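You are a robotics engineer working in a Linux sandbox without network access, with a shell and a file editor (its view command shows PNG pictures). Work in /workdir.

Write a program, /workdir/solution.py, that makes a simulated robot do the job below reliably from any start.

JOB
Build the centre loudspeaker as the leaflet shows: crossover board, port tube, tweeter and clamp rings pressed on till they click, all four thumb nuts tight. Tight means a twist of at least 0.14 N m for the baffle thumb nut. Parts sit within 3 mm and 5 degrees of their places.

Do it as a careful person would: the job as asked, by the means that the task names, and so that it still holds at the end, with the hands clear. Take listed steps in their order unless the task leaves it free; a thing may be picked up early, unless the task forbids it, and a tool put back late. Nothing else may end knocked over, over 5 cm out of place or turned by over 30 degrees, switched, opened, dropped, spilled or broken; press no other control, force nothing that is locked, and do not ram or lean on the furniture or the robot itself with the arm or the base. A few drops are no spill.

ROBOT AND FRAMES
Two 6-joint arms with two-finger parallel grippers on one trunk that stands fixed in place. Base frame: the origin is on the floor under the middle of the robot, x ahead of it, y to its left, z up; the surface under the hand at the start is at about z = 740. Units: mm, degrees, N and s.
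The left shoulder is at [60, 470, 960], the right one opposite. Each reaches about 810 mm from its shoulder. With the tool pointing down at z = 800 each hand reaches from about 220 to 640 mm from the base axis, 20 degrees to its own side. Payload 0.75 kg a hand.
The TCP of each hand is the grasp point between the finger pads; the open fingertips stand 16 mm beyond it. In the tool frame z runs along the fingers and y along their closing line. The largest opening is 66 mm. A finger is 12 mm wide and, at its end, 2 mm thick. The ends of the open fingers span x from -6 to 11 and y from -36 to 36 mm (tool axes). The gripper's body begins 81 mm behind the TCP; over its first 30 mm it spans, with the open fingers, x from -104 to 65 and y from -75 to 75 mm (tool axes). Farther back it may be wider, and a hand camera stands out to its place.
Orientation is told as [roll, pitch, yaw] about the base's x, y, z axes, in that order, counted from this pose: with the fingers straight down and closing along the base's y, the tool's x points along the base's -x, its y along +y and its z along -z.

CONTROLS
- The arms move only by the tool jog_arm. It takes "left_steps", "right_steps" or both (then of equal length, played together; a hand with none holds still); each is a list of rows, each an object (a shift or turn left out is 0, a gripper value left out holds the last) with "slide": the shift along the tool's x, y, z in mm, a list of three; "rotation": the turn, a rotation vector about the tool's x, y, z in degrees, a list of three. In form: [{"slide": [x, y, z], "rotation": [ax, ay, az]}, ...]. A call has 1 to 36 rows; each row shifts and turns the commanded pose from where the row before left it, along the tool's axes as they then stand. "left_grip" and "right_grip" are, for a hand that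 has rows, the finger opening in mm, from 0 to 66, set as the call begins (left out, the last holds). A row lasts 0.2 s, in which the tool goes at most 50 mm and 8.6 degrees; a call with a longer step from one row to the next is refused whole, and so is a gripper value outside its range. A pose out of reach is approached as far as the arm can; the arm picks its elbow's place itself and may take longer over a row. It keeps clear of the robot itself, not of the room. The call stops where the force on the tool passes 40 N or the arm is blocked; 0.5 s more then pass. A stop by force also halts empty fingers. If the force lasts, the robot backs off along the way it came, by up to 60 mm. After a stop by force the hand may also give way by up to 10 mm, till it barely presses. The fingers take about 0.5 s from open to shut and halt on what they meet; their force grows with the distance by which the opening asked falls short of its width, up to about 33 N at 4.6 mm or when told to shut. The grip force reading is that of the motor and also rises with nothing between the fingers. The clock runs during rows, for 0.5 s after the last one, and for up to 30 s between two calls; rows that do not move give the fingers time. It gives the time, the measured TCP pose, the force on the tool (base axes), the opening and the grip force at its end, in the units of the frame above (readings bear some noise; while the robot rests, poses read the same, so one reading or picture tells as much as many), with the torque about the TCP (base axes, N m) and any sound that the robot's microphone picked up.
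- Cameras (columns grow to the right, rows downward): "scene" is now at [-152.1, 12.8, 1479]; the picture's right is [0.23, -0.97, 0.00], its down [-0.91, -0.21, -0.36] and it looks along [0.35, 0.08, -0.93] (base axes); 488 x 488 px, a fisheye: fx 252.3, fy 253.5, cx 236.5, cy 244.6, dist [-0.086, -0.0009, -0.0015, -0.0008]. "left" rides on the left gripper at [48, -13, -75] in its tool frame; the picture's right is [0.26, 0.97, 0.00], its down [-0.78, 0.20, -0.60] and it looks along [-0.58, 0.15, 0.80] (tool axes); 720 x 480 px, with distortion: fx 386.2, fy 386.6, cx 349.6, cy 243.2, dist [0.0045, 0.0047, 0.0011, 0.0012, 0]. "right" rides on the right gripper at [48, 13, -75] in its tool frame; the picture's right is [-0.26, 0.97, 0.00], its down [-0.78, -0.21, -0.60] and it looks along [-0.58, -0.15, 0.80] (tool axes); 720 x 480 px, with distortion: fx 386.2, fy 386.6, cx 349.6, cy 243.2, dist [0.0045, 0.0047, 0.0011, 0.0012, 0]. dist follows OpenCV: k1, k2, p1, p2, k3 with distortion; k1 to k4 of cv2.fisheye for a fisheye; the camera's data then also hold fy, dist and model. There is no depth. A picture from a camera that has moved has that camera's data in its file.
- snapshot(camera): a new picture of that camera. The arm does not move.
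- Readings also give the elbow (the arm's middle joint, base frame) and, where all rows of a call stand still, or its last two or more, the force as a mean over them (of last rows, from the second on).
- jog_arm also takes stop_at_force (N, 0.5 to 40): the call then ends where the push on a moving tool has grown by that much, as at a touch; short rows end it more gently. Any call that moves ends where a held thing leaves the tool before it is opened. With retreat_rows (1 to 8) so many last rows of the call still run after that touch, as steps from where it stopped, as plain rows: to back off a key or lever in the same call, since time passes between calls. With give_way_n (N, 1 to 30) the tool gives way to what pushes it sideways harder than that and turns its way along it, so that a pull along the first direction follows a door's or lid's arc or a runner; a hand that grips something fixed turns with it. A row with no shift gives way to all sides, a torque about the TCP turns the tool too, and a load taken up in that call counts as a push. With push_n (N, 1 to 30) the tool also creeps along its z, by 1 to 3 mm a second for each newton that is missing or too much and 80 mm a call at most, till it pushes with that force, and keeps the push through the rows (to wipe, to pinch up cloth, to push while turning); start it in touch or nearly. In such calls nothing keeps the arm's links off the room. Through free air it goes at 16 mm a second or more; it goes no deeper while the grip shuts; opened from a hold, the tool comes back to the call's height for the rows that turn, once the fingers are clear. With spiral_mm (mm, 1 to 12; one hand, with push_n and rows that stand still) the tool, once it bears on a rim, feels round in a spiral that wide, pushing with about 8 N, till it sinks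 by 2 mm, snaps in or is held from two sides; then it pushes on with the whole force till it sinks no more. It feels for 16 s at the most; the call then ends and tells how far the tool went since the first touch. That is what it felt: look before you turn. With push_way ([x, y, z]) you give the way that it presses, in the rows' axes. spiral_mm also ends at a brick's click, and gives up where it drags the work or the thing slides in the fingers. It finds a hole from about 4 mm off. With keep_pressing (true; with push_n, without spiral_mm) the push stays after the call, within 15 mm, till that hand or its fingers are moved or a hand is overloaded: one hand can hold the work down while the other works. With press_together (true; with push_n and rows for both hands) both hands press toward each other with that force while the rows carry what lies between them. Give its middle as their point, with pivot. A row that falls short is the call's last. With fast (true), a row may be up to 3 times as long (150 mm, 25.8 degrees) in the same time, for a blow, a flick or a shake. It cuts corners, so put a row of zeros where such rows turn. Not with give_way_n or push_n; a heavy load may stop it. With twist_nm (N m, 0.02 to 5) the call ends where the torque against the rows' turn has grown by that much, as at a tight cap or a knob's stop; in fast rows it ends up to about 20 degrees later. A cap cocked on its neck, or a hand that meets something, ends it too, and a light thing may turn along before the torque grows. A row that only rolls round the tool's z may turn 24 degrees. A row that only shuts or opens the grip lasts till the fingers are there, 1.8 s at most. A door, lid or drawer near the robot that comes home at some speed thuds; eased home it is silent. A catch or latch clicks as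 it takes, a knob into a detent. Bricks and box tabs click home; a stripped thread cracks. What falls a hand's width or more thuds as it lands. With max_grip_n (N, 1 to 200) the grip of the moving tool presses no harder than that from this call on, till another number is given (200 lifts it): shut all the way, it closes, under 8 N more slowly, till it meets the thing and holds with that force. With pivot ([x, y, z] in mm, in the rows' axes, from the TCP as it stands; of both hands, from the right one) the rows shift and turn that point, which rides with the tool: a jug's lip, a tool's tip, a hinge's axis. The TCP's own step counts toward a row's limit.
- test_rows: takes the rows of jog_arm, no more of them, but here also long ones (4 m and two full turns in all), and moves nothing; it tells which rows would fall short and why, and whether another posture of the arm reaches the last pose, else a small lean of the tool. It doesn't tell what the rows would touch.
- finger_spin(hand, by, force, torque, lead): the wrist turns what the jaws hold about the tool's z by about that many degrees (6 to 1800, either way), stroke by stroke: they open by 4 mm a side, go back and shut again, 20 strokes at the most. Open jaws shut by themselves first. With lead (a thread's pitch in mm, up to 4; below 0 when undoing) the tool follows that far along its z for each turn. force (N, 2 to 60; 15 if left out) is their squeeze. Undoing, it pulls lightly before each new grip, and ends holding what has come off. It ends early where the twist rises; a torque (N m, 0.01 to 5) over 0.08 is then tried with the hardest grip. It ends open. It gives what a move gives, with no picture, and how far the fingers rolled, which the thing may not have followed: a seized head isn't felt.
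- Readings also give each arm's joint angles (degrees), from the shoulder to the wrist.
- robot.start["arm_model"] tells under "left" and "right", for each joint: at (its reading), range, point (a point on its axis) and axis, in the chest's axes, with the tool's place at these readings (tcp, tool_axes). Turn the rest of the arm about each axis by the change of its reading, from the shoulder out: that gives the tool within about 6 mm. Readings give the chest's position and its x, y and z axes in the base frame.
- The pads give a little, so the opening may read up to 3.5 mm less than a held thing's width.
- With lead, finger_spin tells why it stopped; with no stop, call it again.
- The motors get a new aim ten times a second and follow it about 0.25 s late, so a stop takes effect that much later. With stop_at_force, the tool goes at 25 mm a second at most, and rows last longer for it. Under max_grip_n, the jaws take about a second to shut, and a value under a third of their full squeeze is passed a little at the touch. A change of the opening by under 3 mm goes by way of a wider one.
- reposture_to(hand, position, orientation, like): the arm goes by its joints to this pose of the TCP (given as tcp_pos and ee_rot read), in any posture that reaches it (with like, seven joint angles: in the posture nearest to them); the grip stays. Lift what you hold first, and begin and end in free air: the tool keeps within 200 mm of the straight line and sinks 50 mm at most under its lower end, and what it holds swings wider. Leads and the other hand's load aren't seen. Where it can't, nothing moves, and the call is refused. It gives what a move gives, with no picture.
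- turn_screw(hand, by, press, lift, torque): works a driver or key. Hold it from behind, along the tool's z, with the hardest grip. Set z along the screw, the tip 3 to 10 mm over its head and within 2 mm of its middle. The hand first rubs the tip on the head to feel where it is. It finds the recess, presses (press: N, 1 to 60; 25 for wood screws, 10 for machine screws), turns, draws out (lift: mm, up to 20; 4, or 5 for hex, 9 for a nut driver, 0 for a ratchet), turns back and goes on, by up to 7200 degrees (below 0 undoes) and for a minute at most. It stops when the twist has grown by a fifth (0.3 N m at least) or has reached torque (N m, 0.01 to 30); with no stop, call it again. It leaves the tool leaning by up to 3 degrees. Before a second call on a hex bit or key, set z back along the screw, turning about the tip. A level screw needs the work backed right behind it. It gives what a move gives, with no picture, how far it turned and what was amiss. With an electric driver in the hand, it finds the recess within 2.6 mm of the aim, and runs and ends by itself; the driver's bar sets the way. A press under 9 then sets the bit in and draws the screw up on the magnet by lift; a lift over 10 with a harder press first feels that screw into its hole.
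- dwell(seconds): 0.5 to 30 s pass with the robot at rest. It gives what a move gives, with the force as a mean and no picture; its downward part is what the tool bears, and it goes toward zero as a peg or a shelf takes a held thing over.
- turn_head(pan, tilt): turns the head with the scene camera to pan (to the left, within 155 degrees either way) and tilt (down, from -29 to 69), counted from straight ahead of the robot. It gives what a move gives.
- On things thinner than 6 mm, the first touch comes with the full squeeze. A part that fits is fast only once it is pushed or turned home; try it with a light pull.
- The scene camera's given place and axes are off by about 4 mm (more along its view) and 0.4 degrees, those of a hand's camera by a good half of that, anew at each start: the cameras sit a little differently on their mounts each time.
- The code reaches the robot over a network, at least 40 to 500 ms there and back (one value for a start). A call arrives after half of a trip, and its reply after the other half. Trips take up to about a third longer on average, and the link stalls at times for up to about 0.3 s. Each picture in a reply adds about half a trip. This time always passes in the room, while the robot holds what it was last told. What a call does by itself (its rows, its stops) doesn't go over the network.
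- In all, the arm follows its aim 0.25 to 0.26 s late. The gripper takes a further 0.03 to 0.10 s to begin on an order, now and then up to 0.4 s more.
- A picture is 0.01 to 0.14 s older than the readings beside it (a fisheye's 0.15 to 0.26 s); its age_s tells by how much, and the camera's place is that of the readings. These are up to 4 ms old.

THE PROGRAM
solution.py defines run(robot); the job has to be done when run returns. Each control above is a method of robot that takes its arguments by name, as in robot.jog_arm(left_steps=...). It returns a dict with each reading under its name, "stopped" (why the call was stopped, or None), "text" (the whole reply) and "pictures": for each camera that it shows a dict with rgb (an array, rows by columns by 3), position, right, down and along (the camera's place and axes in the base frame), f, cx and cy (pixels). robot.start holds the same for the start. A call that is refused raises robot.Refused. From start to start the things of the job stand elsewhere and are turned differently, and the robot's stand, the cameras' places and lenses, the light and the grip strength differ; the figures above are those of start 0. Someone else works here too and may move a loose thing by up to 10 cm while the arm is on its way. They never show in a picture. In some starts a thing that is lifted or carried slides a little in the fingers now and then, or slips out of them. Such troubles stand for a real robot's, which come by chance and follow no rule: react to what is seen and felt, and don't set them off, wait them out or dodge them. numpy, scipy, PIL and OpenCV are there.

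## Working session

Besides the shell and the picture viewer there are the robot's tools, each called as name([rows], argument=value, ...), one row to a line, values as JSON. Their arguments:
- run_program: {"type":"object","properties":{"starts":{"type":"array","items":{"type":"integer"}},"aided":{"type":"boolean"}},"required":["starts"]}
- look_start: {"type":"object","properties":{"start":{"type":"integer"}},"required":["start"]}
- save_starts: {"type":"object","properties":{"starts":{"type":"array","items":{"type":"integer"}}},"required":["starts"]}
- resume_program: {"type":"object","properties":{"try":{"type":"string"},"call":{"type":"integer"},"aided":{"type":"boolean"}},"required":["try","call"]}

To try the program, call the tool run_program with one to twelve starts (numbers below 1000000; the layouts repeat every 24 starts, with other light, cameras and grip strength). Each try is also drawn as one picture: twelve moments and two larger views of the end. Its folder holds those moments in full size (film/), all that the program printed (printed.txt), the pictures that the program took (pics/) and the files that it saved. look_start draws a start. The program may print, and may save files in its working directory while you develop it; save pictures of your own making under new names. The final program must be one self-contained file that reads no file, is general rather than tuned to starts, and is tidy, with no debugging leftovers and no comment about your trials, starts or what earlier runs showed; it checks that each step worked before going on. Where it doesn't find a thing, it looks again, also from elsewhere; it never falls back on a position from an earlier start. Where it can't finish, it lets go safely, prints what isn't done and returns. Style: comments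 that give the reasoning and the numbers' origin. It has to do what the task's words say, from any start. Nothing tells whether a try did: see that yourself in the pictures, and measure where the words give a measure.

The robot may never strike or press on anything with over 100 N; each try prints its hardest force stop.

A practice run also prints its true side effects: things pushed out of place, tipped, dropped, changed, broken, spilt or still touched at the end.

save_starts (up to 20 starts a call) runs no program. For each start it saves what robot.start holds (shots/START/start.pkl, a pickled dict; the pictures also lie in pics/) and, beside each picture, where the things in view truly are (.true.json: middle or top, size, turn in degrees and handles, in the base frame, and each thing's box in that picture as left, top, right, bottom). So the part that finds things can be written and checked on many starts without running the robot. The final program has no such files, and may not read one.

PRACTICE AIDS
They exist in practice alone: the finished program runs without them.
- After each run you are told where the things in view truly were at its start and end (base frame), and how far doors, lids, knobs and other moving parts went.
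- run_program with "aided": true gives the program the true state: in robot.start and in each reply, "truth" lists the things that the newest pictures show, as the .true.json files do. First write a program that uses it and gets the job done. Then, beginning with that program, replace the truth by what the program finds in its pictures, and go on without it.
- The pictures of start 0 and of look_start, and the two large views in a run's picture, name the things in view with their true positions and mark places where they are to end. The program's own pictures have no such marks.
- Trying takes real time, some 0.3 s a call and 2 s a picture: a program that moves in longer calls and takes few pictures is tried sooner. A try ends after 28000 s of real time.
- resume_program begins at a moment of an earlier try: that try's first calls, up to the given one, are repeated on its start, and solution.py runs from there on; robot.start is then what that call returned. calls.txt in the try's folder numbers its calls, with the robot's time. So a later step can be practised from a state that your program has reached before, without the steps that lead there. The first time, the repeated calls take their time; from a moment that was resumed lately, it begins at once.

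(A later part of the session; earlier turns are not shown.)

```bash
cd /workdir && cat src/d_view.py src/e_gripper.py src/f_parts.py
```

```text
# ----------------------------------------------------------------------------
# Pictures, and fitting a shape's edges to them.
# ----------------------------------------------------------------------------

# An edge is taken to be found to within a third of a pixel, but neighbouring
# samples share their errors; this larger spread keeps fits from being too sure.
EDGE_PX = 1.0
SLOPE_UNIT = 0.002  # contrasts are kept as bytes, in this unit
# Steps to try, in standard deviations; the first is no step at all.
SCATTER = np.vstack([np.zeros(6), np.random.default_rng(0).normal(0, 1.2, (1500, 6))])


class Fit:
    """A fitted pose, with what the picture says about it."""

    def __init__(self, pose, sureness=np.zeros((6, 6)), share=0.0, count=0):
        self.pose = pose
        self.sureness = sureness  # information on moved(pose, step)
        self.share = share  # of the edge samples in view, the part that matched
        self.count = count

    def good(self, share=0.5, count=30):
        return self.share >= share and self.count >= count


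class View:
    """One picture, with the pose that its camera is believed to have had."""

    def __init__(self, picture, camera=None):
        self.rgb = cv2.GaussianBlur(np.ascontiguousarray(picture["rgb"]), (0, 0), 0.7)
        self.size = np.array(self.rgb.shape[1::-1])
        self.focal = np.array([picture["f"], picture.get("fy", picture["f"])])
        self.centre = np.array([picture["cx"], picture["cy"]])
        self.lens = np.asarray(picture.get("dist", np.zeros(5)), float)
        self.fisheye = picture.get("model") == "fisheye"
        self.given = shift(*picture["position"])
        self.given[:3, :3] = Rotation.from_matrix(np.column_stack(
            [picture[axis] for axis in ("right", "down", "along")])).as_matrix()
        self.camera = self.given if camera is None else camera
        self.free = np.ones(self.rgb.shape[:2], bool)  # not behind the fingers
        self.wood = np.ones(3)  # the tints of the bench in this camera

    def pixels(self, local):
        """Pixels of points given in the camera's frame."""
        flat = local[..., :2] / np.maximum(local[..., 2:], 1.0)
        square = (flat ** 2).sum(-1, keepdims=True)
        if self.fisheye:
            radius = np.sqrt(square) + 1e-9
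            angle = np.arctan(radius)
            flat = flat / radius * angle * np.polyval(
                np.r_[self.lens[3::-1], 1.0], angle ** 2)
        else:
            skew = self.lens[3:1:-1]
            square = np.minimum(square, 9.0)
            flat = (flat * (1 + square * (self.lens[0] + self.lens[1] * square)
                            + 2 * np.clip(flat @ skew, -0.1, 0.1)[..., None])
                    + square * skew)
        return flat * self.focal + self.centre

    def project(self, points):
        return self.pixels(apply(inv(self.camera), points))

    def on_level(self, pixels, z):
        """Where the rays through pixels of a hand camera meet a level plane."""
        matrix = np.diag(np.r_[self.focal, 1.0])
        matrix[:2, 2] = self.centre
        flat = cv2.undistortPoints(np.reshape(pixels, (-1, 1, 2)).astype(float),
                                   matrix, self.lens)[:, 0]
        rays = np.c_[flat, np.ones(len(flat))] @ self.camera[:3, :3].T
        eye = self.camera[:3, 3]
        return eye + rays * (z - eye[2]) / np.minimum(rays[:, 2:], -1e-3)

    def sees(self, pixels, border=3):
        """Which pixels are in the picture and clear of the fingers."""
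        inside = ((pixels > border) & (pixels < self.size - 1 - border)).all(-1)
        index = np.clip(pixels + 0.5, 0, self.size - 1).astype(int)
        return inside & self.free[index[..., 1], index[..., 0]]

    def shows(self, points, cover=()):
        """Which points are in plain sight; cover holds (shape, pose) pairs."""
        seen = self.sees(self.project(points))
        for shape, pose in cover:
            if seen.any():
                seen[seen] = ~shape.hides(apply(inv(pose), points[seen]),
                                          apply(inv(pose), self.camera[:3, 3]), 1.5)
        return seen

    def detail(self, points, cover=()):
        """Pixels to a level millimetre at points; 0 where they are not seen."""
        ray = self.camera[:3, 3] - points
        return self.shows(points, cover) * self.focal[0] * ray[:, 2] / norm(ray) ** 2

    def painted(self, points, paint):
        """Which points show tints between the bounds of paint."""
        index = np.clip(self.project(points) + 0.5, 0, self.size - 1).astype(int)
        here = tints(self.rgb[index[..., 1], index[..., 0]]) / self.wood
        return ((here >= paint[0]) & (here <= paint[1])).all(-1)

    def visible(self, shape, pose, cover=()):
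        """The edge samples of a shape that are in plain sight."""
        rows = shape.edges(apply(inv(pose), self.camera[:3, 3]))
        return rows[self.shows(apply(pose, rows[:, :3]), cover)] if cover else rows

    def outline(self, rows, pose):
        """Pixels of edge samples, and their outward normals in the picture."""
        here = self.project(apply(pose, rows[:, :3]))
        along, out = (self.project(apply(pose, rows[:, :3] + 0.1 * way)) - here
                      for way in (rows[:, 3:6], rows[:, 6:9]))
        normal = unit(along[:, ::-1] * (1, -1))
        return here, normal * np.where((normal * out).sum(1) < 0, -1, 1)[:, None]

    @functools.lru_cache(maxsize=30)
    def slopes(self, blur):
        """The contrast of each colour along the rows and along the columns."""
        soft = cv2.GaussianBlur(self.rgb.astype(np.float32), (0, 0), blur)
        both = cv2.merge([cv2.Sobel(soft, -1, *way) for way in ((1, 0), (0, 1))])
        both *= blur / 8 / SLOPE_UNIT / (soft @ np.float32(DARK) + 25)[..., None]
        return np.clip(both.round(), -127, 127).astype(np.int8).reshape(-1, 6)

    def rank(self, shape, pose, steps, about=None, blur=2.0, cover=(), most=250,
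             full=0.08):
        """How well a shape's edges lie on the picture's, after each step.

        Up to most samples are tried; a contrast of full counts fully.
        """
        rows = self.visible(shape, pose, cover)
        rows = rows[::len(rows) // most + 1]
        if not len(rows):
            return np.zeros(len(steps))
        normal = self.outline(rows, pose)[1].astype(np.float32) * SLOPE_UNIT
        about = pose[:3, 3] if about is None else about
        arms = apply(pose, rows[:, :3]) - about
        scores = []
        for some in np.array_split(steps, len(steps) // 500 + 1):
            turns = Rotation.from_rotvec(some[:, 3:], degrees=True).as_matrix()
            pixels = self.project(arms @ turns.transpose(0, 2, 1)
                                  + about + some[:, None, :3])
            seen = self.sees(pixels)
            index = np.clip(pixels + 0.5, 0, self.size - 1).astype(int)
            slope = self.slopes(blur).take(index[..., 1] * self.size[0] + index[..., 0], 0)
            slope = slope[..., :3] * normal[:, :1] + slope[..., 3:] * normal[:, 1:]
            strength = np.clip(response(slope, rows[:, 9:12]) / full, -0.3, 1)
            # A few samples that happen to lie on edges are no evidence.
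            scores.append((strength * seen).sum(1)
                          / (seen.sum(1) + 0.15 * len(rows)))
        return np.concatenate(scores)

    def search(self, shape, pose, steps, about=None, blur=2.0, cover=()):
        """The pose after the step that ranks best, and its score."""
        about = pose[:3, 3] if about is None else about
        scores = self.rank(shape, pose, steps, about, blur, cover)
        return motion(steps[scores.argmax()], about) @ pose, scores.max()

    def scan(self, shape, z, xs, ys, yaws):
        """The best fit of a large, level thing anywhere in a region."""
        middle = np.mean(xs), np.mean(ys)
        steps = grid(span(*xs, 10) - middle[0], span(*ys, 10) - middle[1], *[[0]] * 4)
        pose, _ = max((self.search(shape, flat_pose(*middle, z, yaw), steps, blur=1.3)
                       for yaw in span(*yaws, 5)), key=lambda found: found[1])
        return self.locate(shape, pose, (6, 6, 0.1, 0.01, 0.01, 2))

    def locate(self, shape, pose, spread, cover=(), tries=3):
        """Fit a shape that may be too far off for its edges to be matched.

        Poses drawn from its spread are ranked on a blurred picture, then
        ever closer round the best ones on a sharper picture.
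        """
        doubt = covariance(spread)
        steps = SCATTER @ np.linalg.cholesky(doubt).T
        points = apply(pose, self.visible(shape, pose, cover)[:, :3])
        points = points[self.sees(self.project(points))]
        if len(points) < 8:
            return Fit(pose)
        astray = np.mean([norm(self.project(apply(motion(step, pose[:3, 3]), points))
                               - self.project(points)) for step in steps[:30]])
        blur = 4.0 if astray > 15 else 2.0
        scores = self.rank(shape, pose, steps[:int(100 + 8 * astray ** 2)],
                           blur=blur, cover=cover)
        fits = []
        for step in steps[np.argsort(-scores)[:tries]]:
            guess = moved(pose, step)
            for pixels, blur in ((6, 2.0), (2, 1.3)):
                if astray > 1.5 * pixels:
                    guess, _ = self.search(shape, guess, steps[:400] * pixels / astray,
                                           blur=blur, cover=cover)
            fits.append(self.fit(shape, guess, doubt, cover, pose, (5, 3, 3, 2, 2)))
        return max(fits, key=lambda fit: fit.share * fit.count ** 0.3)

    def match(self, pixels, normal, colour, reach):
        """Offsets along the normals to the likeliest edges, and their worth."""
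        steps = np.arange(-reach - 2, reach + 3)
        profile = 0
        for aside in (-1, 0, 1):
            where = (pixels + aside * normal[:, ::-1] * (1, -1))[:, None] \
                + steps[:, None] * normal[:, None]
            profile = profile + cv2.remap(
                self.rgb, where.astype(np.float32), None, cv2.INTER_LINEAR,
                borderMode=cv2.BORDER_REPLICATE) / 3
        slope = response((profile[:, 2:] - profile[:, :-2]) / 2, colour[:, None])
        before, here, after = slope[:, :-2], slope[:, 1:-1], slope[:, 2:]
        # The grain of the wood stays under a contrast of about 1 % a pixel.
        contrast = here / (profile[:, 2:-2].mean(2) + 25)
        offsets = steps[2:-2] + 0.5 * (before - after) / np.minimum(
            before - 2 * here + after, -1e-6)
        worth = np.clip((contrast - 0.008) / 0.03, 0, 1)
        worth *= (here >= before) & (here > after) & self.sees(
            pixels[:, None] + steps[2:-2, None] * normal[:, None])
        liking = (worth * np.clip(contrast, 0, 0.15) ** 0.5
                  / (1 + (1.5 * steps[2:-2] / reach) ** 2))
        best = np.arange(len(pixels)), liking.argmax(1)
        return np.where(worth[best] > 0, offsets[best], 0), worth[best]

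    def fit(self, shape, pose, spread, cover=(), prior=None,
            reaches=(8, 5, 3, 2, 2)):
        """Move a shape until its edges lie on those in the picture.

        spread tells how far the pose may be from prior: six standard
        deviations or a covariance, of a step as moved() takes it.
        """
        prior = pose if prior is None else prior
        pull = np.linalg.inv(covariance(spread))
        result = Fit(pose)
        for reach in reaches:
            rows = self.visible(shape, pose, cover)
            pixels, normal = self.outline(rows, pose)
            seen = self.sees(pixels)
            if seen.sum() < 8:
                return Fit(pose)
            rows, pixels, normal = rows[seen], pixels[seen], normal[seen]
            offsets, worth = self.match(pixels, normal, rows[:, 9:12], reach)
            points = apply(pose, rows[:, :3])
            by_shift = np.stack(
                [((self.project(points + 0.1 * axis) - pixels) * normal).sum(1)
                 for axis in np.eye(3)], 1) / 0.1
            slopes = np.c_[by_shift,
                           np.radians(np.cross(points - pose[:3, 3], by_shift))]
            back, step = difference(prior, pose), np.zeros(6)
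            for width in np.array([0.8, 0.5, 0.35, 0.3, 0.3]) * reach:
                left = offsets - slopes @ step
                weight = worth / (1 + (left / width) ** 2) ** 1.5 / EDGE_PX ** 2
                sureness = slopes.T @ (slopes * weight[:, None])
                step = np.linalg.solve(
                    sureness + pull, slopes.T @ (weight * offsets) + pull @ back)
            pose = moved(pose, step)
            hit = (worth > 0.15) & (np.abs(offsets - slopes @ step) < 1.2)
            result = Fit(pose, sureness, float(hit.mean()), int(hit.sum()))
        return result


def tints(colours):
    """Brightness, green over red and blue over red."""
    return np.concatenate([colours.mean(-1, keepdims=True),
                           colours[..., 1:] / (colours[..., :1] + 1.0)], -1)


def wood_in(views):
    """The tints of the bench: it is most of what is both bright and warm."""
    some = tints(np.vstack([view.rgb[::8, ::8][view.free[::8, ::8]] for view in views]))
    return np.median(some[(some[:, 2] < 0.78)
                          & (some[:, 0] > np.percentile(some[:, 0], 45))], axis=0)


def fit_in_all(views, shape, pose, spread, cover=(), most=4):
    """One pose for a shape from the pictures that show it best."""
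    def worth(view):
        rows = shape.edges(apply(inv(pose), view.camera[:3, 3]))
        detail = view.detail(apply(pose, rows[::3, :3]), cover)
        return detail.mean() * (detail > 0).mean()

    ranked = sorted(((worth(view), view) for view in views), key=lambda pair: -pair[0])
    fits = [view.locate(shape, pose, spread, cover, tries=1)
            for value, view in ranked[:most] if value > 0.45 * ranked[0][0]]
    fits = [fit for fit in fits if fit.count]
    if not fits:
        return Fit(pose)
    matrix, pull = np.linalg.inv(covariance(spread)) / 100, np.zeros(6)
    for fit in fits:
        # The cameras' own poses are good to a millimetre and a tenth of a degree.
        weight = fit.share ** 6 * np.linalg.inv(
            np.linalg.inv(fit.sureness + np.linalg.inv(covariance(spread)))
            + covariance((1, 1, 1, 0.1, 0.1, 0.1)))
        matrix, pull = matrix + weight, pull + weight @ difference(fit.pose, pose)
    count = sum(fit.count for fit in fits)
    return Fit(moved(pose, np.linalg.solve(matrix, pull)), matrix,
               count / (8 + sum(fit.count / fit.share for fit in fits)), count)


def response(slope, colour):
    """Strength of colour slopes in the sense that their edges should have."""
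    return np.where(colour.any(-1), (slope * colour).sum(-1),
                    np.sqrt((slope ** 2).mean(-1)))


def covariance(spread):
    spread = np.asarray(spread, float)
    return np.diag(spread ** 2) if spread.ndim == 1 else spread


# ----------------------------------------------------------------------------
# The gripper, in the tool's frame. A finger's y counts from its pad; the
# figures are triangulated from its outline in the hand cameras.
# ----------------------------------------------------------------------------

OPEN = 66.0
TIP = np.array([3.8, 0.0, 15.7])  # the middle of the fingers' 10 mm wide ends
# The four long edges of a finger's blade, each from its tip to its root:
# inside far from the camera, inside near it, outside near and outside far.
BLADE = np.array([[(-1.3, 0.0, 15.7), (-23.1, 6.0, -45.0)],
                  [(8.9, 0.0, 15.7), (19.5, 6.0, -45.0)],
                  [(8.6, 2.1, 15.7), (20.7, 28.7, -45.0)],
                  [(-1.3, 2.1, 15.7), (-23.1, 28.7, -45.0)]])
KNUCKLE = np.array([(16.6 + 11.4 * np.cos(angle), y, 11.4 * np.sin(angle) - 50.9)
                    for angle in np.radians(range(-60, 150, 10)) for y in (6.5, 25.2)]
                   + [(x, y, -68.0) for x in (-20.0, 22.0) for y in (6.5, 25.2)])


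def on_fingers(points, gap):
    """Points of one finger, placed on each of the two."""
    return [(points + EY * gap / 2) * (1, sign, 1) for sign in (-1, 1)]


def finger_shape(gap):
    """The edges that outline the open fingers, as a hand camera sees them."""
    shape = Shape(1.0)
    for sign, blade in zip((-1, 1), on_fingers(BLADE, gap)):
        for edge, outward in ((0, -sign * EY), (2, EX + sign * EY)):
            shape.line(blade[edge, 0], blade[edge].mean(0), outward, DARK)
        shape.line(blade[0, 0], blade[1, 0], -sign * EY, DARK, 0.4)
    return shape


def clear_of_fingers(view, mount, gap):
    """The pixels that the fingers leave free, less a margin for blur."""
    hidden = np.zeros(view.free.shape, np.uint8)
    for solid in on_fingers(BLADE.reshape(-1, 3), gap) + on_fingers(KNUCKLE, gap):
        corners = view.pixels(apply(inv(mount), solid)).round().astype(np.int32)
        cv2.fillConvexPoly(hidden, cv2.convexHull(corners), 1)
    return cv2.dilate(hidden, np.ones((9, 9), np.uint8)) == 0


@functools.lru_cache(maxsize=None)
def gripper_points(side, gap, margin):
    """Points all over the gripper, grown by a margin except beyond its tips."""
    rings = BLADE[:, 0] + np.linspace(0, 1, 12)[:, None, None] ** 1.4 * (
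        BLADE[:, 1] - BLADE[:, 0])
    finger = np.vstack([(rings + part * (np.roll(rings, 1, 1) - rings)).reshape(-1, 3)
                        for part in (0, 1 / 3, 2 / 3)] + [KNUCKLE[::5]])
    points = on_fingers(finger, gap)
    eye = -13 * SIDES[side]
    # The slide rail, the hand camera, the bracket opposite it, and the wrist.
    for xs, ys, zs, step in (((-25, 25), (-75, 75), (-110, -70), 13),
                             ((25, 66), (eye - 11, eye + 11), (-92, -66), 12),
                             ((-104, -30), (-25, 25), (-150, -92), 20),
                             ((-35, 35), (-40, 40), (-230, -110), 35)):
        box = grid(*(span(*ends, step) for ends in (xs, ys, zs)))
        points.append(box[((box == box[0]) | (box == box[-1])).any(1)])
    points = np.vstack(points)
    return points + margin * (unit(points * (1, 1, 0)) + EZ * (points[:, 2:] < -40))


# ----------------------------------------------------------------------------
# The things of the job, each with its origin in the middle of its underside.
# The sizes are measured from calibrated hand-camera pictures of the parts.
# ----------------------------------------------------------------------------

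TABLE = 740.0
RIM = 74.9  # the height of the cabinet's walls
STUDS = grid((-134.2, 134.2), (-44.1, 44.1))
STUD_TOP = 96.0
FRONT = RIM + 9.0  # the height of the baffle's face
# The baffle's openings along its middle: x and radius.
PORT_HOLE, TWEETER_HOLE = (-104.1, 13.15), (14.0, 16.15)
WOOFER_HOLES = (-46.0, 23.6), (74.0, 23.6)
TRAY_FLOOR = 6.0
BAFFLE_POSTS = 18.0  # the height at which the baffle lies in its tray
NESTS = (85, 78, 22), (85, -10, 22), (85, -88, 16.5), (-5, -88, 19.5)


def cabinet_shape():
    """The open cabinet; its x points away from the terminals."""
    shape = Shape(4.0)
    shape.rectangle((-145, 145), (-54.9, 54.9), RIM, step=8)
    shape.rectangle((-136.4, 136.4), (-46.25, 46.25), RIM, step=6)
    shape.box((-145, 145), (-55, 55), (0, 9.5))
    shape.box((-157, -145), (-18, 18), (24, 36))  # terminals
    for sign in (-1, 1):
        shape.box((-145, 145), (sign * 46.25, sign * 54.9), (0, RIM))
        shape.box((sign * 136.4, sign * 145), (-54.9, 54.9), (0, RIM))
        for x in (-83.1, -67.0):  # rails
            shape.box((x - 3.1, x + 3.1), (sign * 42, sign * 46.25), (10, 71), DARK)
        for x in (5, 55):  # posts
            shape.circle((x, sign * 20, 14.4), 4.5, PALE)
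    for x in (-58.5, -11.5, 71.5, 118.5):  # ribs
        shape.box((x - 2.2, x + 2.2), (-46.25, 46.25), (10, 13.9), DARK)
    for stud in STUDS:
        shape.cone(stud, (RIM + 6, STUD_TOP - 1.5), 2.9, ANY)
        shape.circle((*stud, STUD_TOP), 2.1, facing=1)
        signs = np.r_[np.sign(stud), 1]
        inner, outer = signs * (125.3, 35.25, RIM), signs * (136.4, 46.25, 0)
        shape.box(*zip(inner, outer))  # corner block
        shape.line(inner, (outer[0], inner[1], RIM), -signs * EY)
        shape.line(inner, (inner[0], outer[1], RIM), -signs * EX)
    return shape


def rim_shape():
    """The cabinet as the head sees it: a bright rim round shaded walls."""
    shape = Shape(8.0)
    shape.rectangle((-136, 136), (-46, 46), RIM, DARK)
    shape.rectangle((-145, 145), (-55, 55), RIM, LIGHT)
    shape.rectangle((-145, 145), (-55, 55), 0, DARK)
    shape.box((-145, 145), (-55, 55), (0, RIM - 1))
    return shape


def tray_shape(x, y, nests=()):
    shape = Shape(8.0)
    for *centre, radius in nests:
        shape.cone(centre, (TRAY_FLOOR, 13), radius)
    shape.rectangle((-x, x), (-y, y), 8, GREY)
    shape.box((-x, x), (-y, y), (0, TRAY_FLOOR))
    for sign in (-1, 1):
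        shape.box((sign * (x - 3), sign * x), (-y, y), (0, 8))
        shape.box((-x, x), (sign * (y - 3), sign * y), (0, 8))
    return shape


def edge_shape():
    """The bench's front edge, against the darker floor."""
    shape = Shape(10.0)
    shape.line((0, -300, 0), (0, 300, 0), -EX, LIGHT)
    return shape


def leaflet_shape():
    """The leaflet on its stand, leaning back along x from its bottom edge."""
    shape = Shape(10.0)
    corners = [(0, -210, 3), (0, 210, 3), (120, 210, 262), (120, -210, 262)]
    for n, outward in enumerate((-EZ, EY, EZ, -EY)):
        shape.line(corners[n], corners[(n + 1) % 4], outward, PALE)
    for part in np.arange(10) / 10:
        shape.box((120 * part + 13, 190), (-209, 209), (0, 262 * part + 26))
    return shape


def baffle_shape(top):
    """A plate with the baffle's holes: the baffle, or the cabinet under it."""
    shape = Shape(2.0)
    shape.box((-145, 145), (-55, 55), (0, top), DARK, 6)
    for x, radius in (PORT_HOLE, TWEETER_HOLE, *WOOFER_HOLES):
        shape.circle((x, 0, top), radius)
    for stud in STUDS:
        if top == FRONT:
            shape.cone(stud, (FRONT + 1, STUD_TOP - 1.5), 2.9, ANY)
            shape.circle((*stud, STUD_TOP), 2.1, facing=1)
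        else:
            shape.circle((*stud, top), 3.5)
    return shape


def board_shape():
    shape = Shape(2.0)
    shape.box((-31.1, 31.1), (-26.1, 26.1), (0, 1.4), GREEN, 3)
    for hole in ((25, 20), (25, -20), (-25, -20)):
        shape.circle((*hole, 1.4), 2.4, np.negative(GREEN))
    shape.cone((-4, -4), (1.4, 22), 13.5)  # coil
    shape.circle((-4, -4, 22), 14.05, PALE)
    shape.box((19.2, 27), (-11, 11), (1.4, 8.7))  # resistor
    shape.rectangle((19.2, 27), (-11, 11), 8.7, PALE)
    shape.box((-16, 8), (15, 24), (1.4, 10.5))  # capacitor
    return shape


def brace_shape():
    """A frame round a window, with its corners cut off."""
    shape = Shape(2.5)
    shape.rectangle((-4, 4), (-42, 42), 64)
    for sign in (-1, 1):
        post, bar = sign * 26.4, 32 + sign * 16.5
        shape.box((-4, 4), (post, sign * 45.5), (3.5, 60.5))
        shape.box((-4, 4), (-42, 42), (bar, 32 + sign * 32))
        for x in (-4, 4):
            shape.line((x, sign * 45.5, 8), (x, sign * 45.5, 60.5),
                       (np.sign(x), sign, 0), corner=True)
            shape.line((x, post, 15.5), (x, post, 48.5), -sign * EY)
            shape.line((x, -post, bar), (x, post, bar), -sign * EZ)
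    return shape


def pad_shape():
    shape = Shape(3.0)
    shape.box((-19.8, 19.8), (-43.9, 43.9), (0.5, 21.6), ANY, 8)
    shape.rectangle((-19.8, 19.8), (-43.9, 43.9), 21.6)
    return shape


def round_shape(drums, circles=()):
    """A turned part: drums (heights, radii, colour), circles (z, radius, colour)."""
    shape = Shape(min(2.0, np.max(drums[-1][1]) / 8))
    for drum in drums:
        shape.drum(*drum)
    for z, radius, colour in circles:
        shape.circle((0, 0, z), radius, colour)
    return shape


def hollow_shape(drums, circles, depth):
    """A turned part whose top lets one see that far into it."""
    shape = round_shape(drums, circles)
    centre, (low, high), radii = shape.cones.pop()
    shape.cone(centre, (low, high - depth), radii)
    return shape


class Kind:
    """A sort of part: how it looks, how it is taken and where it belongs.

    paint    bounds on brightness, green over red and blue over red, each as a
             multiple of the bench's wood, that hold at the points of face
    grip     where the fingertips close on it, and width its thickness there
    period   the turn about z after which it looks the same; 0 if it is round
    seats    its places in the cabinet's frame
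    entry    how far above its seat it first meets the rim that guides it
    tips     the turns about y by which it can lie tipped over
    """

    def __init__(self, name, shape, grip, width, seats, entry, period=0, body=None,
                 paint=((0, 9),) * 3, face=None, flat_sided=False, tips=()):
        self.name, self.shape, self.body = name, shape, body or shape
        self.grip, self.width = np.array(grip, float), width
        self.seats, self.entry = [shift(*seat) for seat in seats], entry
        self.period, self.flat_sided, self.tips = period, flat_sided, tips
        self.top = self.body.bounds[1][2]
        self.size = np.ptp(self.body.bounds, axis=0).max()
        self.paint = np.array(paint, float).T
        self.face = np.array([grip] if face is None else face, float)


def round_kind(name, drums, circles, depth=0.0, **rest):
    return Kind(name, hollow_shape(drums, circles, depth), body=round_shape(drums),
                width=2 * drums[-1][1], **rest)


def around(radius, z):
    return [apply(rz(angle), (radius, 0, z)) for angle in range(0, 360, 60)]


CABINET = cabinet_shape()
CLOSED_CABINET = baffle_shape(FRONT)
BOARD = Kind("crossover board", board_shape(), grip=(-4, -4, 12.5), width=27.5,
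             seats=[(30, 0, 14.4)], entry=4.5, period=360,
             paint=((0.3, 1.1), (1.27, 9), (0, 9)),
             face=[(-26, -8, 1), (-26, 18, 1), (15, 19, 1), (15, -20, 1), (-12, -23, 1)])
BRACE = Kind("window brace", brace_shape(), grip=(0, 0, 52), width=8,
             seats=[(-75, 0, 9.5)], entry=65, period=180, flat_sided=True,
             paint=((0.3, 1.2), (0, 1), (0, 0.97)), face=grid([0], span(-38, 38, 16), [60]))
PAD = Kind("felt pad", pad_shape(), grip=(0, 0, 11), width=40,
           seats=[(-35, 0, 9.5), (95, 0, 9.5)], entry=65, period=180, flat_sided=True,
           paint=((0.5, 1.15), (1.07, 1.26), (1.3, 9)),
           face=grid((-11, 11), (-32, 0, 32), [22]))
# The baffle is taken by the web between two openings, near its middle.
BAFFLE = Kind("baffle", baffle_shape(9.0), grip=(-12.25, 0, -3), width=22.5,
              seats=[(0, 0, RIM)], entry=STUD_TOP - RIM, period=360, flat_sided=True)
NUT = round_kind(
    "thumb nut", [((0, 4.7), 7.0, ANY), ((4.7, 13.5), 10.0, ANY)],
    [(0, 3.8, DULL), (14, 3.8, DULL), (14, 9.5, ANY)], grip=(0, 0, 4.5),
    seats=[(*stud, FRONT) for stud in STUDS[[0, 3, 1, 2]]], entry=STUD_TOP - FRONT,
    paint=((0.25, 9), (0, 9), (0, 0.87)), face=around(6, 11), tips=(53, 90, 180))
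TWEETER = round_kind(
    "tweeter", [((1, 14), 15.3, DARK), ((14, 24.7), 19.3, ANY)],
    [(24.9, 14.0, ANY), (21, 9.4, DARK)], 5, grip=(0, 0, 16.5),
    seats=[(TWEETER_HOLE[0], 0, FRONT - 14)], entry=14,
    paint=((0, 0.65), (0, 1.3), (1.15, 9)), face=around(4, 22), tips=(72, 180))
TUBE = round_kind(
    "port tube", [((1.5, 46), 12.5, DARK), ((46, 54), 17.0, DARK)],
    [(54, 11.0, DARK)], grip=(0, 0, 47.5),
    seats=[(PORT_HOLE[0], 0, FRONT - 46)], entry=46,
    paint=((0, 0.65), (0, 1.3), (1.15, 9)), face=around(10, 50), tips=(85, 180))
WOOFER = round_kind(
    "woofer", [((0, 16), 15.9, ANY), ((16, 34), (15.5, 23), DARK), ((34, 42), 27.0, DARK)],
    [(39.7, 19.5, YELLOW)], 3, grip=(0, 0, 35.5),
    seats=[(x, 0, FRONT - 34) for x, _ in WOOFER_HOLES], entry=34,
    paint=((0.5, 9), (0.88, 9), (0, 0.8)), face=around(13, 37), tips=(72, 180))
RING = round_kind(
    "clamp ring", [((0, 12), 29.7, ANY)], [(12, 23.75, DARK)], grip=(0, 0, 4),
    seats=[(x, 0, FRONT) for x, _ in WOOFER_HOLES], entry=8,
    paint=((0.9, 9), (0, 9), (1.15, 9)), face=around(26.5, 12), tips=(90, 180))
KINDS = BOARD, BRACE, PAD, BAFFLE, NUT, TWEETER, TUBE, WOOFER, RING  # the leaflet's order
```

```bash
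cd /workdir && cat src/g_calibration.py src/h_world.py src/i_arm.py
```

```text
# ----------------------------------------------------------------------------
# Calibration: where the hands truly are, learnt from pictures of the cabinet.
# ----------------------------------------------------------------------------

# How far each joint, and last the camera, may sit from where it is said to:
# standard deviations of a shift and a turn. The joints' zeros account for the
# 2 to 6 degrees that the task names, the rest for its "some millimetres".
LINK_SPREAD = np.array([[3.5, 3.5, 1.0, 0.25, 0.30, 0.90],
                        [0.3, 0.4, 0.3, 0.06, 0.25, 0.05],
                        [0.4, 0.4, 0.7, 0.05, 0.30, 0.05],
                        [0.4, 0.4, 0.5, 0.05, 0.05, 2.70],
                        [0.3, 0.3, 0.5, 0.05, 1.30, 0.05],
                        [0.4, 0.3, 0.5, 0.08, 0.05, 1.90],
                        [1.7, 1.7, 1.7, 0.17, 0.17, 0.17]])
# What this model leaves unexplained in any one picture: flex, and readings.
SIGHTING_SPREAD = np.array([0.15, 0.15, 0.15, 0.05, 0.05, 0.05])


class Calibration:
    """Least-squares estimate of both arms' errors and of landmarks' places.

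    A landmark is a thing that lies level and still at a known height.
    """

    def __init__(self, mounts):
        self.mounts = mounts
        self.errors = {side: np.zeros_like(LINK_SPREAD) for side in SIDES}
        self.landmarks = []
        self.sightings = []
        self.doubt = np.diag(np.tile(LINK_SPREAD.ravel(), 2) ** 2)

    def frames(self, side, joints):
        *frames, tool = links(side, joints, self.errors[side])
        return frames + [tool @ self.mounts[side] @ motion(self.errors[side][6])]

    def camera(self, side, joints):
        return self.frames(side, joints)[-1]

    def slopes(self, side, joints, point):
        """How the errors move something at a point that rides on the camera."""
        own = np.hstack([lever(point - frame[:3, 3]) @ both_axes(frame)
                         for frame in self.frames(side, joints)])
        return np.hstack([own * (other == side) for other in SIDES])

    def spread(self, side, joints, point):
        """Covariance of where a thing at a point will seem to be."""
        slopes = self.slopes(side, joints, point)
        return slopes @ self.doubt[:slopes.shape[1], :slopes.shape[1]] @ slopes.T

    def new_landmark(self, pose):
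        self.landmarks.append(pose)
        return len(self.landmarks) - 1

    def add(self, landmark, view, fit):
        doubt = np.linalg.inv(fit.sureness + 1e-4 * np.eye(6))
        sureness = np.linalg.inv(doubt + np.diag(SIGHTING_SPREAD ** 2))
        self.sightings.append((landmark, view.side, view.joints,
                               inv(view.camera) @ fit.pose, sureness))
        for leeway in (1e6, 1e6, 400.0, 100.0, 100.0):
            self.improve(leeway)

    def improve(self, leeway):
        """One Gauss-Newton step; sightings that miss by more count for less."""
        size = 2 * LINK_SPREAD.size
        errors = np.r_[np.ravel(list(self.errors.values())),
                       np.zeros(3 * len(self.landmarks))]
        matrix = np.diag(np.r_[np.tile(LINK_SPREAD.ravel(), 2),
                               np.full(len(errors) - size, 30.0)] ** -2)
        pull = -matrix @ errors
        for landmark, side, joints, seen, sureness in self.sightings:
            pose = self.camera(side, joints) @ seen
            miss = difference(self.landmarks[landmark], pose)
            slopes = np.zeros((6, len(errors)))
            slopes[:, :size] = self.slopes(side, joints, pose[:3, 3])
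            slopes[[0, 1, 5], size + 3 * landmark + np.arange(3)] = -1
            weight = sureness / (1 + miss @ sureness @ miss / leeway)
            matrix += slopes.T @ weight @ slopes
            pull += slopes.T @ weight @ miss
        self.doubt = np.linalg.inv(matrix)
        step = self.doubt @ pull
        for side, change in zip(SIDES, step[:size].reshape(2, -1, 6)):
            self.errors[side] += change
        self.landmarks = [moved(pose, (x, y, 0, 0, 0, yaw)) for pose, (x, y, yaw)
                          in zip(self.landmarks, step[size:].reshape(-1, 3))]


# ----------------------------------------------------------------------------
# What is known to be on the bench, and finding the parts in pictures.
# ----------------------------------------------------------------------------

CELL = 56.0  # the bench is searched in squares of this size


class Trouble(Exception):
    """Something went wrong that another try may put right."""


class Thing:
    def __init__(self, name, shape, pose):
        self.name = name
        self.shape = shape
        self.pose = pose
        self.seat = None  # its pose in the cabinet's frame, once it is fitted

    @property
    def middle(self):
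        return apply(self.pose, np.mean(self.shape.bounds, 0))

    def distance(self, points, within=40.0):
        """The least distance of the points from the thing, up to a limit."""
        local = apply(inv(self.pose), points)
        low, high = self.shape.bounds
        local = local[((local > low - within) & (local < high + within)).all(1)]
        return min(self.shape.distance(local).min(), within) if len(local) else within

    def outside(self, points):
        """How far points lie outside a level thing's outline, seen from above."""
        low, high = self.shape.bounds
        local = apply(inv(self.pose), points)
        return np.maximum(low - local, local - high)[..., :2].max(-1)


class Part(Thing):
    def __init__(self, kind, pose):
        super().__init__(kind.name, kind.body, pose)
        self.kind = kind


class World:
    def __init__(self):
        self.things = []
        self.trays = []
        self.edge = None  # a pose on the bench's front edge, x pointing inward

    def parts(self, kind=None):
        return [thing for thing in self.things
                if isinstance(thing, Part) and kind in (None, thing.kind)]

    def loose(self, kind=None):
        return [part for part in self.parts(kind) if part.seat is None]

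    def fitted(self, kind=None):
        return [part for part in self.parts(kind) if part.seat is not None]

    def clearance(self, points, but=(), within=40.0):
        """The least distance of the points from the table and the things."""
        return min([points[:, 2].min() - TABLE, within]
                   + [thing.distance(points, within) for thing in self.things
                      if thing not in but])

    def cover(self, *but):
        """The things that may hide another one, as View takes them."""
        return [(thing.shape, thing.pose) for thing in self.things
                if thing not in but and thing not in self.trays]

    def ground(self, places):
        """The points of the table or a tray's floor under some places."""
        points = np.c_[np.asarray(places)[:, :2], np.full(len(places), TABLE)]
        for tray in self.trays:
            points[tray.outside(points) < 0, 2] += TRAY_FLOOR
        return points

    def inboard(self, points):
        """How far points lie from the bench's front edge."""
        return apply(inv(self.edge), points)[..., 0]

    def cells(self, centre=(520, -20), radius=640):
        """The squares round a place, by default all that a hand can reach."""
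        steps = np.arange(-(radius // CELL), radius // CELL + 1) * CELL
        cells = self.ground(centre[:2] + grid(steps, steps))
        return cells[(norm(cells[:, :2] - centre[:2]) <= radius)
                     & (self.inboard(cells) > -CELL / 2) & (distances(cells).min(0) < 810)]

    def guesses(self, kind, views, cells, tips, by_colour):
        """Likely poses of a kind of part in some cells, the likeliest first."""
        stances = [rz(yaw) @ lying(kind, tip) for tip in tips
                   for yaw in range(0, kind.period or (360 if tip % 180 else 1),
                                    30 if tip else 10)]
        spots = grid(*[span(-CELL / 2, CELL / 2, 3)] * 2)
        cover, found = self.cover(), []
        corners = (cells[:, None] + grid(*[(-CELL * 0.8, 0, CELL * 0.8)] * 2, [kind.top]))
        details = np.array([view.detail(corners.reshape(-1, 3), cover).reshape(-1, 9)
                            for view in views])
        for cell, detail in zip(cells, (details.mean(2) * (details > 0).mean(2) ** 2).T):
            places = self.ground(cell[:2] + spots)
            steps = np.c_[places - cell, np.zeros((len(spots), 3))]
            looks = 2 * (self.inboard(places) < 0)
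            for view in (views[n] for n in np.argsort(-detail)[:6] if detail[n]):
                # Each place is judged in the two best pictures that show it.
                open_to_view = (looks < 2) & view.shows(places + EZ * kind.top * 0.7, cover)
                looks += open_to_view
                for stance in stances * bool(open_to_view.any()):
                    pose, some = shift(*cell) @ stance, steps[open_to_view]
                    if by_colour:
                        some = some[view.painted(
                            apply(pose, kind.face) + some[:, None, :3],
                            kind.paint).mean(1) > 0.55]
                    if len(some):
                        scores = view.rank(kind.shape, pose, some, blur=1.3, most=90,
                                           full=0.025)
                        found.append((scores.max(), moved(pose, some[scores.argmax()])))
        poses = []
        for _, pose in sorted(found, key=lambda guess: -guess[0]):
            if all(norm(pose[:3, 3] - other[:3, 3]) > 12
                   or abs(tilt_of(pose) - tilt_of(other)) > 10 for other in poses):
                poses.append(pose)
            if len(poses) == (4 + 2 * len(kind.seats)) * len(tips):
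                break
        return poses

    def sightings(self, kind, views, cells, tips=(0,), by_colour=True):
        """Fits of what may be parts of a kind, the best first."""
        return sorted((fit_in_all(views, kind.shape, pose, leeway(kind, pose, 2.5),
                                  self.cover())
                       for pose in self.guesses(kind, views, cells, tips, by_colour)),
                      key=lambda fit: -fit.share)


def lying(kind, tip):
    """The pose of a part that is tipped by an angle and rests on the origin."""
    middle = apply(ry(tip), EZ * kind.top / 2)
    lowest = apply(ry(tip), kind.body.samples[:, :3])[:, 2].min() if tip else 0
    return shift(-middle[0], 0, -lowest) @ ry(tip)


def leeway(kind, pose, aside, height=0.7, tilt=0.2):
    """How far a part may be from a pose; a round one's own turn is no matter."""
    turns = kind.period or 20 < tilt_of(pose) < 160
    return aside, aside, height, tilt, tilt, 2 * aside if turns else 0.01


def placed(places, points):
    """Points of a thing for many of its places (x, y, yaw) at once."""
    points = np.asarray(points, float)
    flat = (places[:, :1] + 1j * places[:, 1:2] + np.exp(1j * np.radians(places[:, 2:]))
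            * (points[:, 0] + 1j * points[:, 1]))
    return np.stack([flat.real, flat.imag, np.full(flat.shape, TABLE)], -1)


def place_of(pose):
    return np.array([*pose[:2, 3], heading(pose[:, 0])])


def pose_of(place):
    return flat_pose(*place[:2], TABLE, place[2])


# ----------------------------------------------------------------------------
# One arm. Poses here are the true ones of the fingers, not the readings.
# ----------------------------------------------------------------------------

# The joints' ranges, less a margin. The elbow and the wrist stay bent: near a
# straight one, friction alone reads as a force that stops the arm.
JOINT_RANGE = np.array([(-120, 120), (-60, 66), (34, 158), (-120, 120),
                        (14, 123), (-172, 172)]).T
REACH = 580.0  # of the wrist from the shoulder; the elbow is then at 45 degrees
CRUISE = TABLE + STUD_TOP + 40  # the height at which all on the bench is cleared
ROW = np.array([45.0, 8.0])  # a row's shift and turn, just inside the limits
STIFFNESS = np.array([1.9, 3.6, 6.5, 1.0, 3.5, 0.2])  # of the joints, in N m a degree


def dead_band(joints):
    """How far the command runs ahead of each joint, turning down and up.

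    The figures come from stepping each joint to and fro. The shoulder's
    friction and sag grow with the moment of the arm's weight.
    """
    out = norm(links("left", joints)[4][:2, 3] - shoulder("left")[:2]) / REACH
    return (np.array([-0.19, -1.7 - 1.35 * out ** 2, -0.68, -0.15, -0.05, -0.14]),
            np.array([0.19, 0.15 - 0.3 * out ** 2, -0.2, 0.15, 0.12, 0.14]))


class Arm:
    def __init__(self, robot, side, calibration, world):
        self.robot = robot
        self.side = side
        self.calibration = calibration
        self.world = world
        self.mount = calibration.mounts[side]  # the camera, seen from the fingers
        self.load = None  # the thing in the fingers
        self.hold = None  # and its pose in the tool's frame
        self.sample = View(robot.start["pictures"][side])  # its lens and its tints
        self.clicks = 0
        self.take(robot.start)
        self.relax()

    # -- Readings --

    def take(self, reply):
        self.joints = inverse(self.side, read_pose(self.side, reply))
        self.gap = reply[self.side + "_finger_gap"]
        self.force = np.array(reply[self.side + "_force"])
        self.twist = -read_pose(self.side, reply)[:3, 2] @ reply[self.side + "_moment"]
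        self.clicks += any(sound in str(reply.get("heard")) for sound in ("click", "snap"))
        if self.load:
            self.load.pose = self.pose() @ self.hold
        return reply

    def relax(self):
        """Tell where the command is after a stop, from the joints' torques."""
        torques = -np.degrees(jacobian(self.side, self.joints)[:3].T @ self.force) / 1000
        down, up = dead_band(self.joints)
        lead = (down + up) / 2
        for n in (1, 2):
            # Friction bears up to 2 N m; within it, play makes a joint softer.
            excess = torques[n] - 2.0
            lead[n] = up[n] + excess / STIFFNESS[n] / (1 if excess > 0 else 0.7)
        self.aim = self.joints + lead

    def pose(self, joints=None):
        joints = self.joints if joints is None else joints
        return self.calibration.camera(self.side, joints) @ inv(self.mount)

    def look(self):
        """A picture from the hand camera, with its calibrated pose."""
        view = View(self.robot.snapshot(camera=self.side)["pictures"][self.side])
        self.joints = inverse(self.side,
                              view.given @ inv(self.calibration.mounts[self.side]))
        view.side, view.joints, view.wood = self.side, self.joints, self.sample.wood
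        view.camera = self.calibration.camera(self.side, self.joints)
        view.free = clear_of_fingers(view, self.mount, self.gap)
        return view

    def find_fingers(self, views):
        """Learn where the camera sits from the open fingers in its pictures."""
        mount = self.calibration.mounts[self.side] @ motion(
            self.calibration.errors[self.side][6])
        shifts = []
        for view in views:
            view = copy.copy(view)
            view.camera, view.free = mount, np.ones_like(view.free)
            fit = view.locate(finger_shape(self.gap), np.eye(4),
                              (1.5, 1.5, 1.5, 0.01, 0.01, 0.01))
            if fit.good(0.7):
                shifts.append(fit.pose[:3, 3])
        if shifts:
            self.mount = shift(*-np.median(shifts, axis=0)) @ mount
        self.sample.free = clear_of_fingers(self.sample, self.mount, OPEN)

    def preview(self, pose):
        """A view that tells what the open hand would have in sight from a pose."""
        self.sample.camera = pose @ self.mount
        return self.sample

    # -- Planning --

    def solve(self, pose):
        """The joint readings at which the fingers truly have a pose."""
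        asked = pose
        for _ in range(4):
            joints = inverse(self.side, asked)
            asked = pose @ inv(self.pose(joints)) @ forward(self.side, joints)
        return inverse(self.side, asked)

    def stretch(self, pose):
        return norm(pose[:3, 3] - HAND * pose[:3, 2] - shoulder(self.side))

    def reaches(self, pose, reach=REACH):
        """Whether a pose is in reach, with room for the joints' errors."""
        if self.stretch(pose) > reach:
            return False
        joints, room = inverse(self.side, pose), np.array([0, 2, 0, 10, 8, 10])
        return bool(((joints > JOINT_RANGE[0] + room)
                     & (joints < JOINT_RANGE[1] - room)).all())

    def effort(self, pose):
        """A cost that grows as the arm stretches and the wrist twists."""
        joints = inverse(self.side, pose)
        return (max(self.stretch(pose) - 500, 0) / 40) ** 2 + abs(joints[3]) / 40 \
            + (joints[5] / 130) ** 2

    def points(self, pose, gap=None, margin=0.0):
        """Points on the gripper at a pose, and on what it holds."""
        points = gripper_points(self.side, round(self.gap if gap is None else gap), margin)
        if self.load and gap is None:
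            points = np.vstack([points,
                                apply(self.hold, self.load.shape.samples[:, :3])])
        return apply(pose, points)

    def raised(self, pose, by):
        """The pose higher up, and drawn in as far as the reach demands."""
        pose = shift(z=by) @ pose
        wrist = pose[:3, 3] - HAND * pose[:3, 2] - shoulder(self.side)
        excess = norm(wrist[:2]) - np.sqrt((REACH + 6) ** 2 - wrist[2] ** 2)
        return shift(*-unit(wrist[:2]) * max(excess, 0)) @ pose

    def backed(self, pose, by):
        """The pose drawn back along the fingers."""
        return self.raised(pose @ shift(z=-by), 0)

    def line(self, start, goal, step=15.0):
        """Joints along a straight line between two poses."""
        change = difference(goal, start)
        count = int(max(norm(change[:3]), 3 * norm(change[3:])) / step) + 1
        return [self.solve(moved(start, change * (n + 1) / count))
                for n in range(count)]

    def sweep(self, start, goal):
        """Joints that turn evenly from start to goal, a row apart."""
        count = int(np.abs(goal - start).max() / ROW[1]) + 1
        while True:
            path = np.linspace(start, goal, count + 1)
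            poses = [forward(self.side, joints) for joints in path]
            most = max((norm(difference(*pair).reshape(2, 3)) / ROW).max()
                       for pair in zip(poses, poses[1:]))
            if most < 0.95:
                return list(path[1:])
            count = int(count * most / 0.95) + 1

    def route(self, goal):
        """A way to a pose that keeps clear of all that is on the bench."""
        def clearance(path):
            return min(self.world.clearance(self.points(self.pose(joints)),
                                            (self.load,)) for joints in path)

        start, end = self.pose(), self.solve(goal)
        direct = self.sweep(self.joints, end)
        if clearance(np.linspace(self.joints, end, 2 * len(direct) + 1)) > 25:
            return direct
        routes = []
        for extra, fold in ((0, 0), (40, 0), (40, 25), (90, 45)):
            up, over = (self.raised(pose, max(
                CRUISE + extra - self.points(pose)[:, 2].min(), 0))
                for pose in (start, goal))
            ends = self.solve(up), self.solve(over)
            middle = np.mean(ends, 0) + fold * np.array([0, -0.8, 1, 0, -0.2, 0])
            across = self.sweep(ends[0], middle) + self.sweep(middle, ends[1])
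            routes.append((clearance(across), self.line(start, up, 35) + across
                           + self.line(over, goal, 25)))
            if routes[-1][0] > 22:
                break
        room, path = max(routes, key=lambda route: route[0])
        if room < 8:
            raise Trouble(f"the {self.side} hand has no free way")
        return path

    # -- Moving --

    def jog(self, aims, grip=None, rest=0, **options):
        """Send the command through some joint values, then rest some rows."""
        rows, reply = [], None
        last = forward(self.side, self.aim)
        for aim in aims:
            aim = np.clip(aim, *JOINT_RANGE)
            change = difference(forward(self.side, aim), last)
            count = int((norm(change.reshape(2, 3)) / ROW).max()) + 1
            for _ in range(count):
                step = both_axes(last).T @ change / count
                rows.append({"slide": step[:3].tolist(), "rotation": step[3:].tolist()})
                last = moved(last, change / count)
            self.aim = aim
        rows += [{}] * rest
        if grip is not None:
            options[self.side + "_grip"] = float(grip)
        for first in range(0, len(rows), 36):
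            options[self.side + "_steps"] = rows[first:first + 36]
            reply = self.take(self.robot.jog_arm(**options))
            if reply["stopped"]:
                self.relax()
                break
        return reply

    def follow(self, path, push=None, touching=False, **options):
        """Move through joint values, leading each joint by its dead band.

        With push, the joints' springs are also wound up by the torques that
        press straight down with that many newtons.
        """
        aims, before = [], self.joints
        resting = np.clip(self.aim - before, *dead_band(before))[1]
        for joints in path:
            down, up = dead_band(joints)
            change = joints - before
            lead = down + (up - down) * np.clip(0.5 + change / 0.15, 0, 1)
            # The shoulder's band is wide: it is not crossed for a trifle.
            if push is not None or change[1] > 0.03:
                resting = up[1]
            elif change[1] < -0.2:
                resting = down[1]
            lead[1] = resting
            if push:
                lead -= push * np.degrees(jacobian(self.side, joints)[2]) / 1000 / STIFFNESS
            aims.append(joints + lead)
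            before = joints
        reply = self.jog(aims, **options)
        if not touching and push is None and not reply["stopped"]:
            # The command wanders by about half a millimetre a call. In free
            # air, the miss tells where it has got to.
            self.aim = self.joints + np.clip(
                self.aim - self.joints + 0.4 * (self.joints - before), down - 0.4, up + 0.4)
        return reply

    def roll(self, angle, step, grip, **options):
        """Set the fingers, then turn the wrist's last joint alone."""
        count = int(abs(angle) / step) + 1
        options[self.side + "_grip"] = float(grip)
        options[self.side + "_steps"] = [{}] * 4 + [{"rotation": [0, 0, angle / count]}] * count
        reply = self.take(self.robot.jog_arm(**options))
        self.aim[5] -= SIDES[self.side] * angle
        if reply["stopped"]:
            self.relax()
        return reply

    def roll_left(self, way=1):
        """How far the wrist can still roll, clockwise or the other way."""
        return JOINT_RANGE[1, 5] - 6 + way * SIDES[self.side] * self.joints[5]

    def grip(self, opening):
        return self.jog([], grip=np.clip(opening, 0, OPEN), rest=1)

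    def holds(self):
        """Whether the opening fits the load; the pads give by up to 3.5 mm."""
        return -5.5 < self.gap - self.load.kind.width < 3.5

    def ease(self):
        """Unwind the joints' springs, so that the hand presses on nothing."""
        self.jog([self.joints + np.mean(dead_band(self.joints), axis=0)])

    def travel(self, goal, **options):
        """Go to a pose in free air."""
        for _ in range(3):
            reply = self.follow(self.route(goal), rest=1, **options)
            if not reply["stopped"]:
                return
        raise Trouble(f"the {self.side} arm was stopped: {reply['stopped']}")

    def glide(self, goal, step=8.0, **options):
        """Go to a pose near by on a straight line."""
        return self.follow(self.line(self.pose(), goal, step), **options)

    def miss(self, goal, point=TIP):
        """The step by which a point of the tool is short of its goal."""
        return difference(goal @ shift(*point), self.pose() @ shift(*point))

    def creep(self, goal, backs, way=EZ):
        """Near a pose in ever shorter steps, each making good the last one's miss."""
        for back in backs:
            self.glide(shift(*way * back) @ goal)

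    def park(self):
        """Go out of the other arm's way and out of the head's view."""
        self.travel(flat_pose(300, 540 * SIDES[self.side], 1040) @ DOWN)

    def facing(self, target, yaw, tilt, distance, pixel=(350, 140)):
        """The pose that shows a point at a pixel, in the gap of the fingers.

        The fingers lean away from the shoulder by tilt.
        """
        out = heading(np.subtract(target, shoulder(self.side)))
        pose = rz(out) @ ry(-tilt) @ rz(yaw) @ DOWN
        ray = unit([(pixel[0] - 350) / 386, (pixel[1] - 243) / 386, 1])
        return shift(*(target - apply(pose @ self.mount, ray * distance))) @ pose
```

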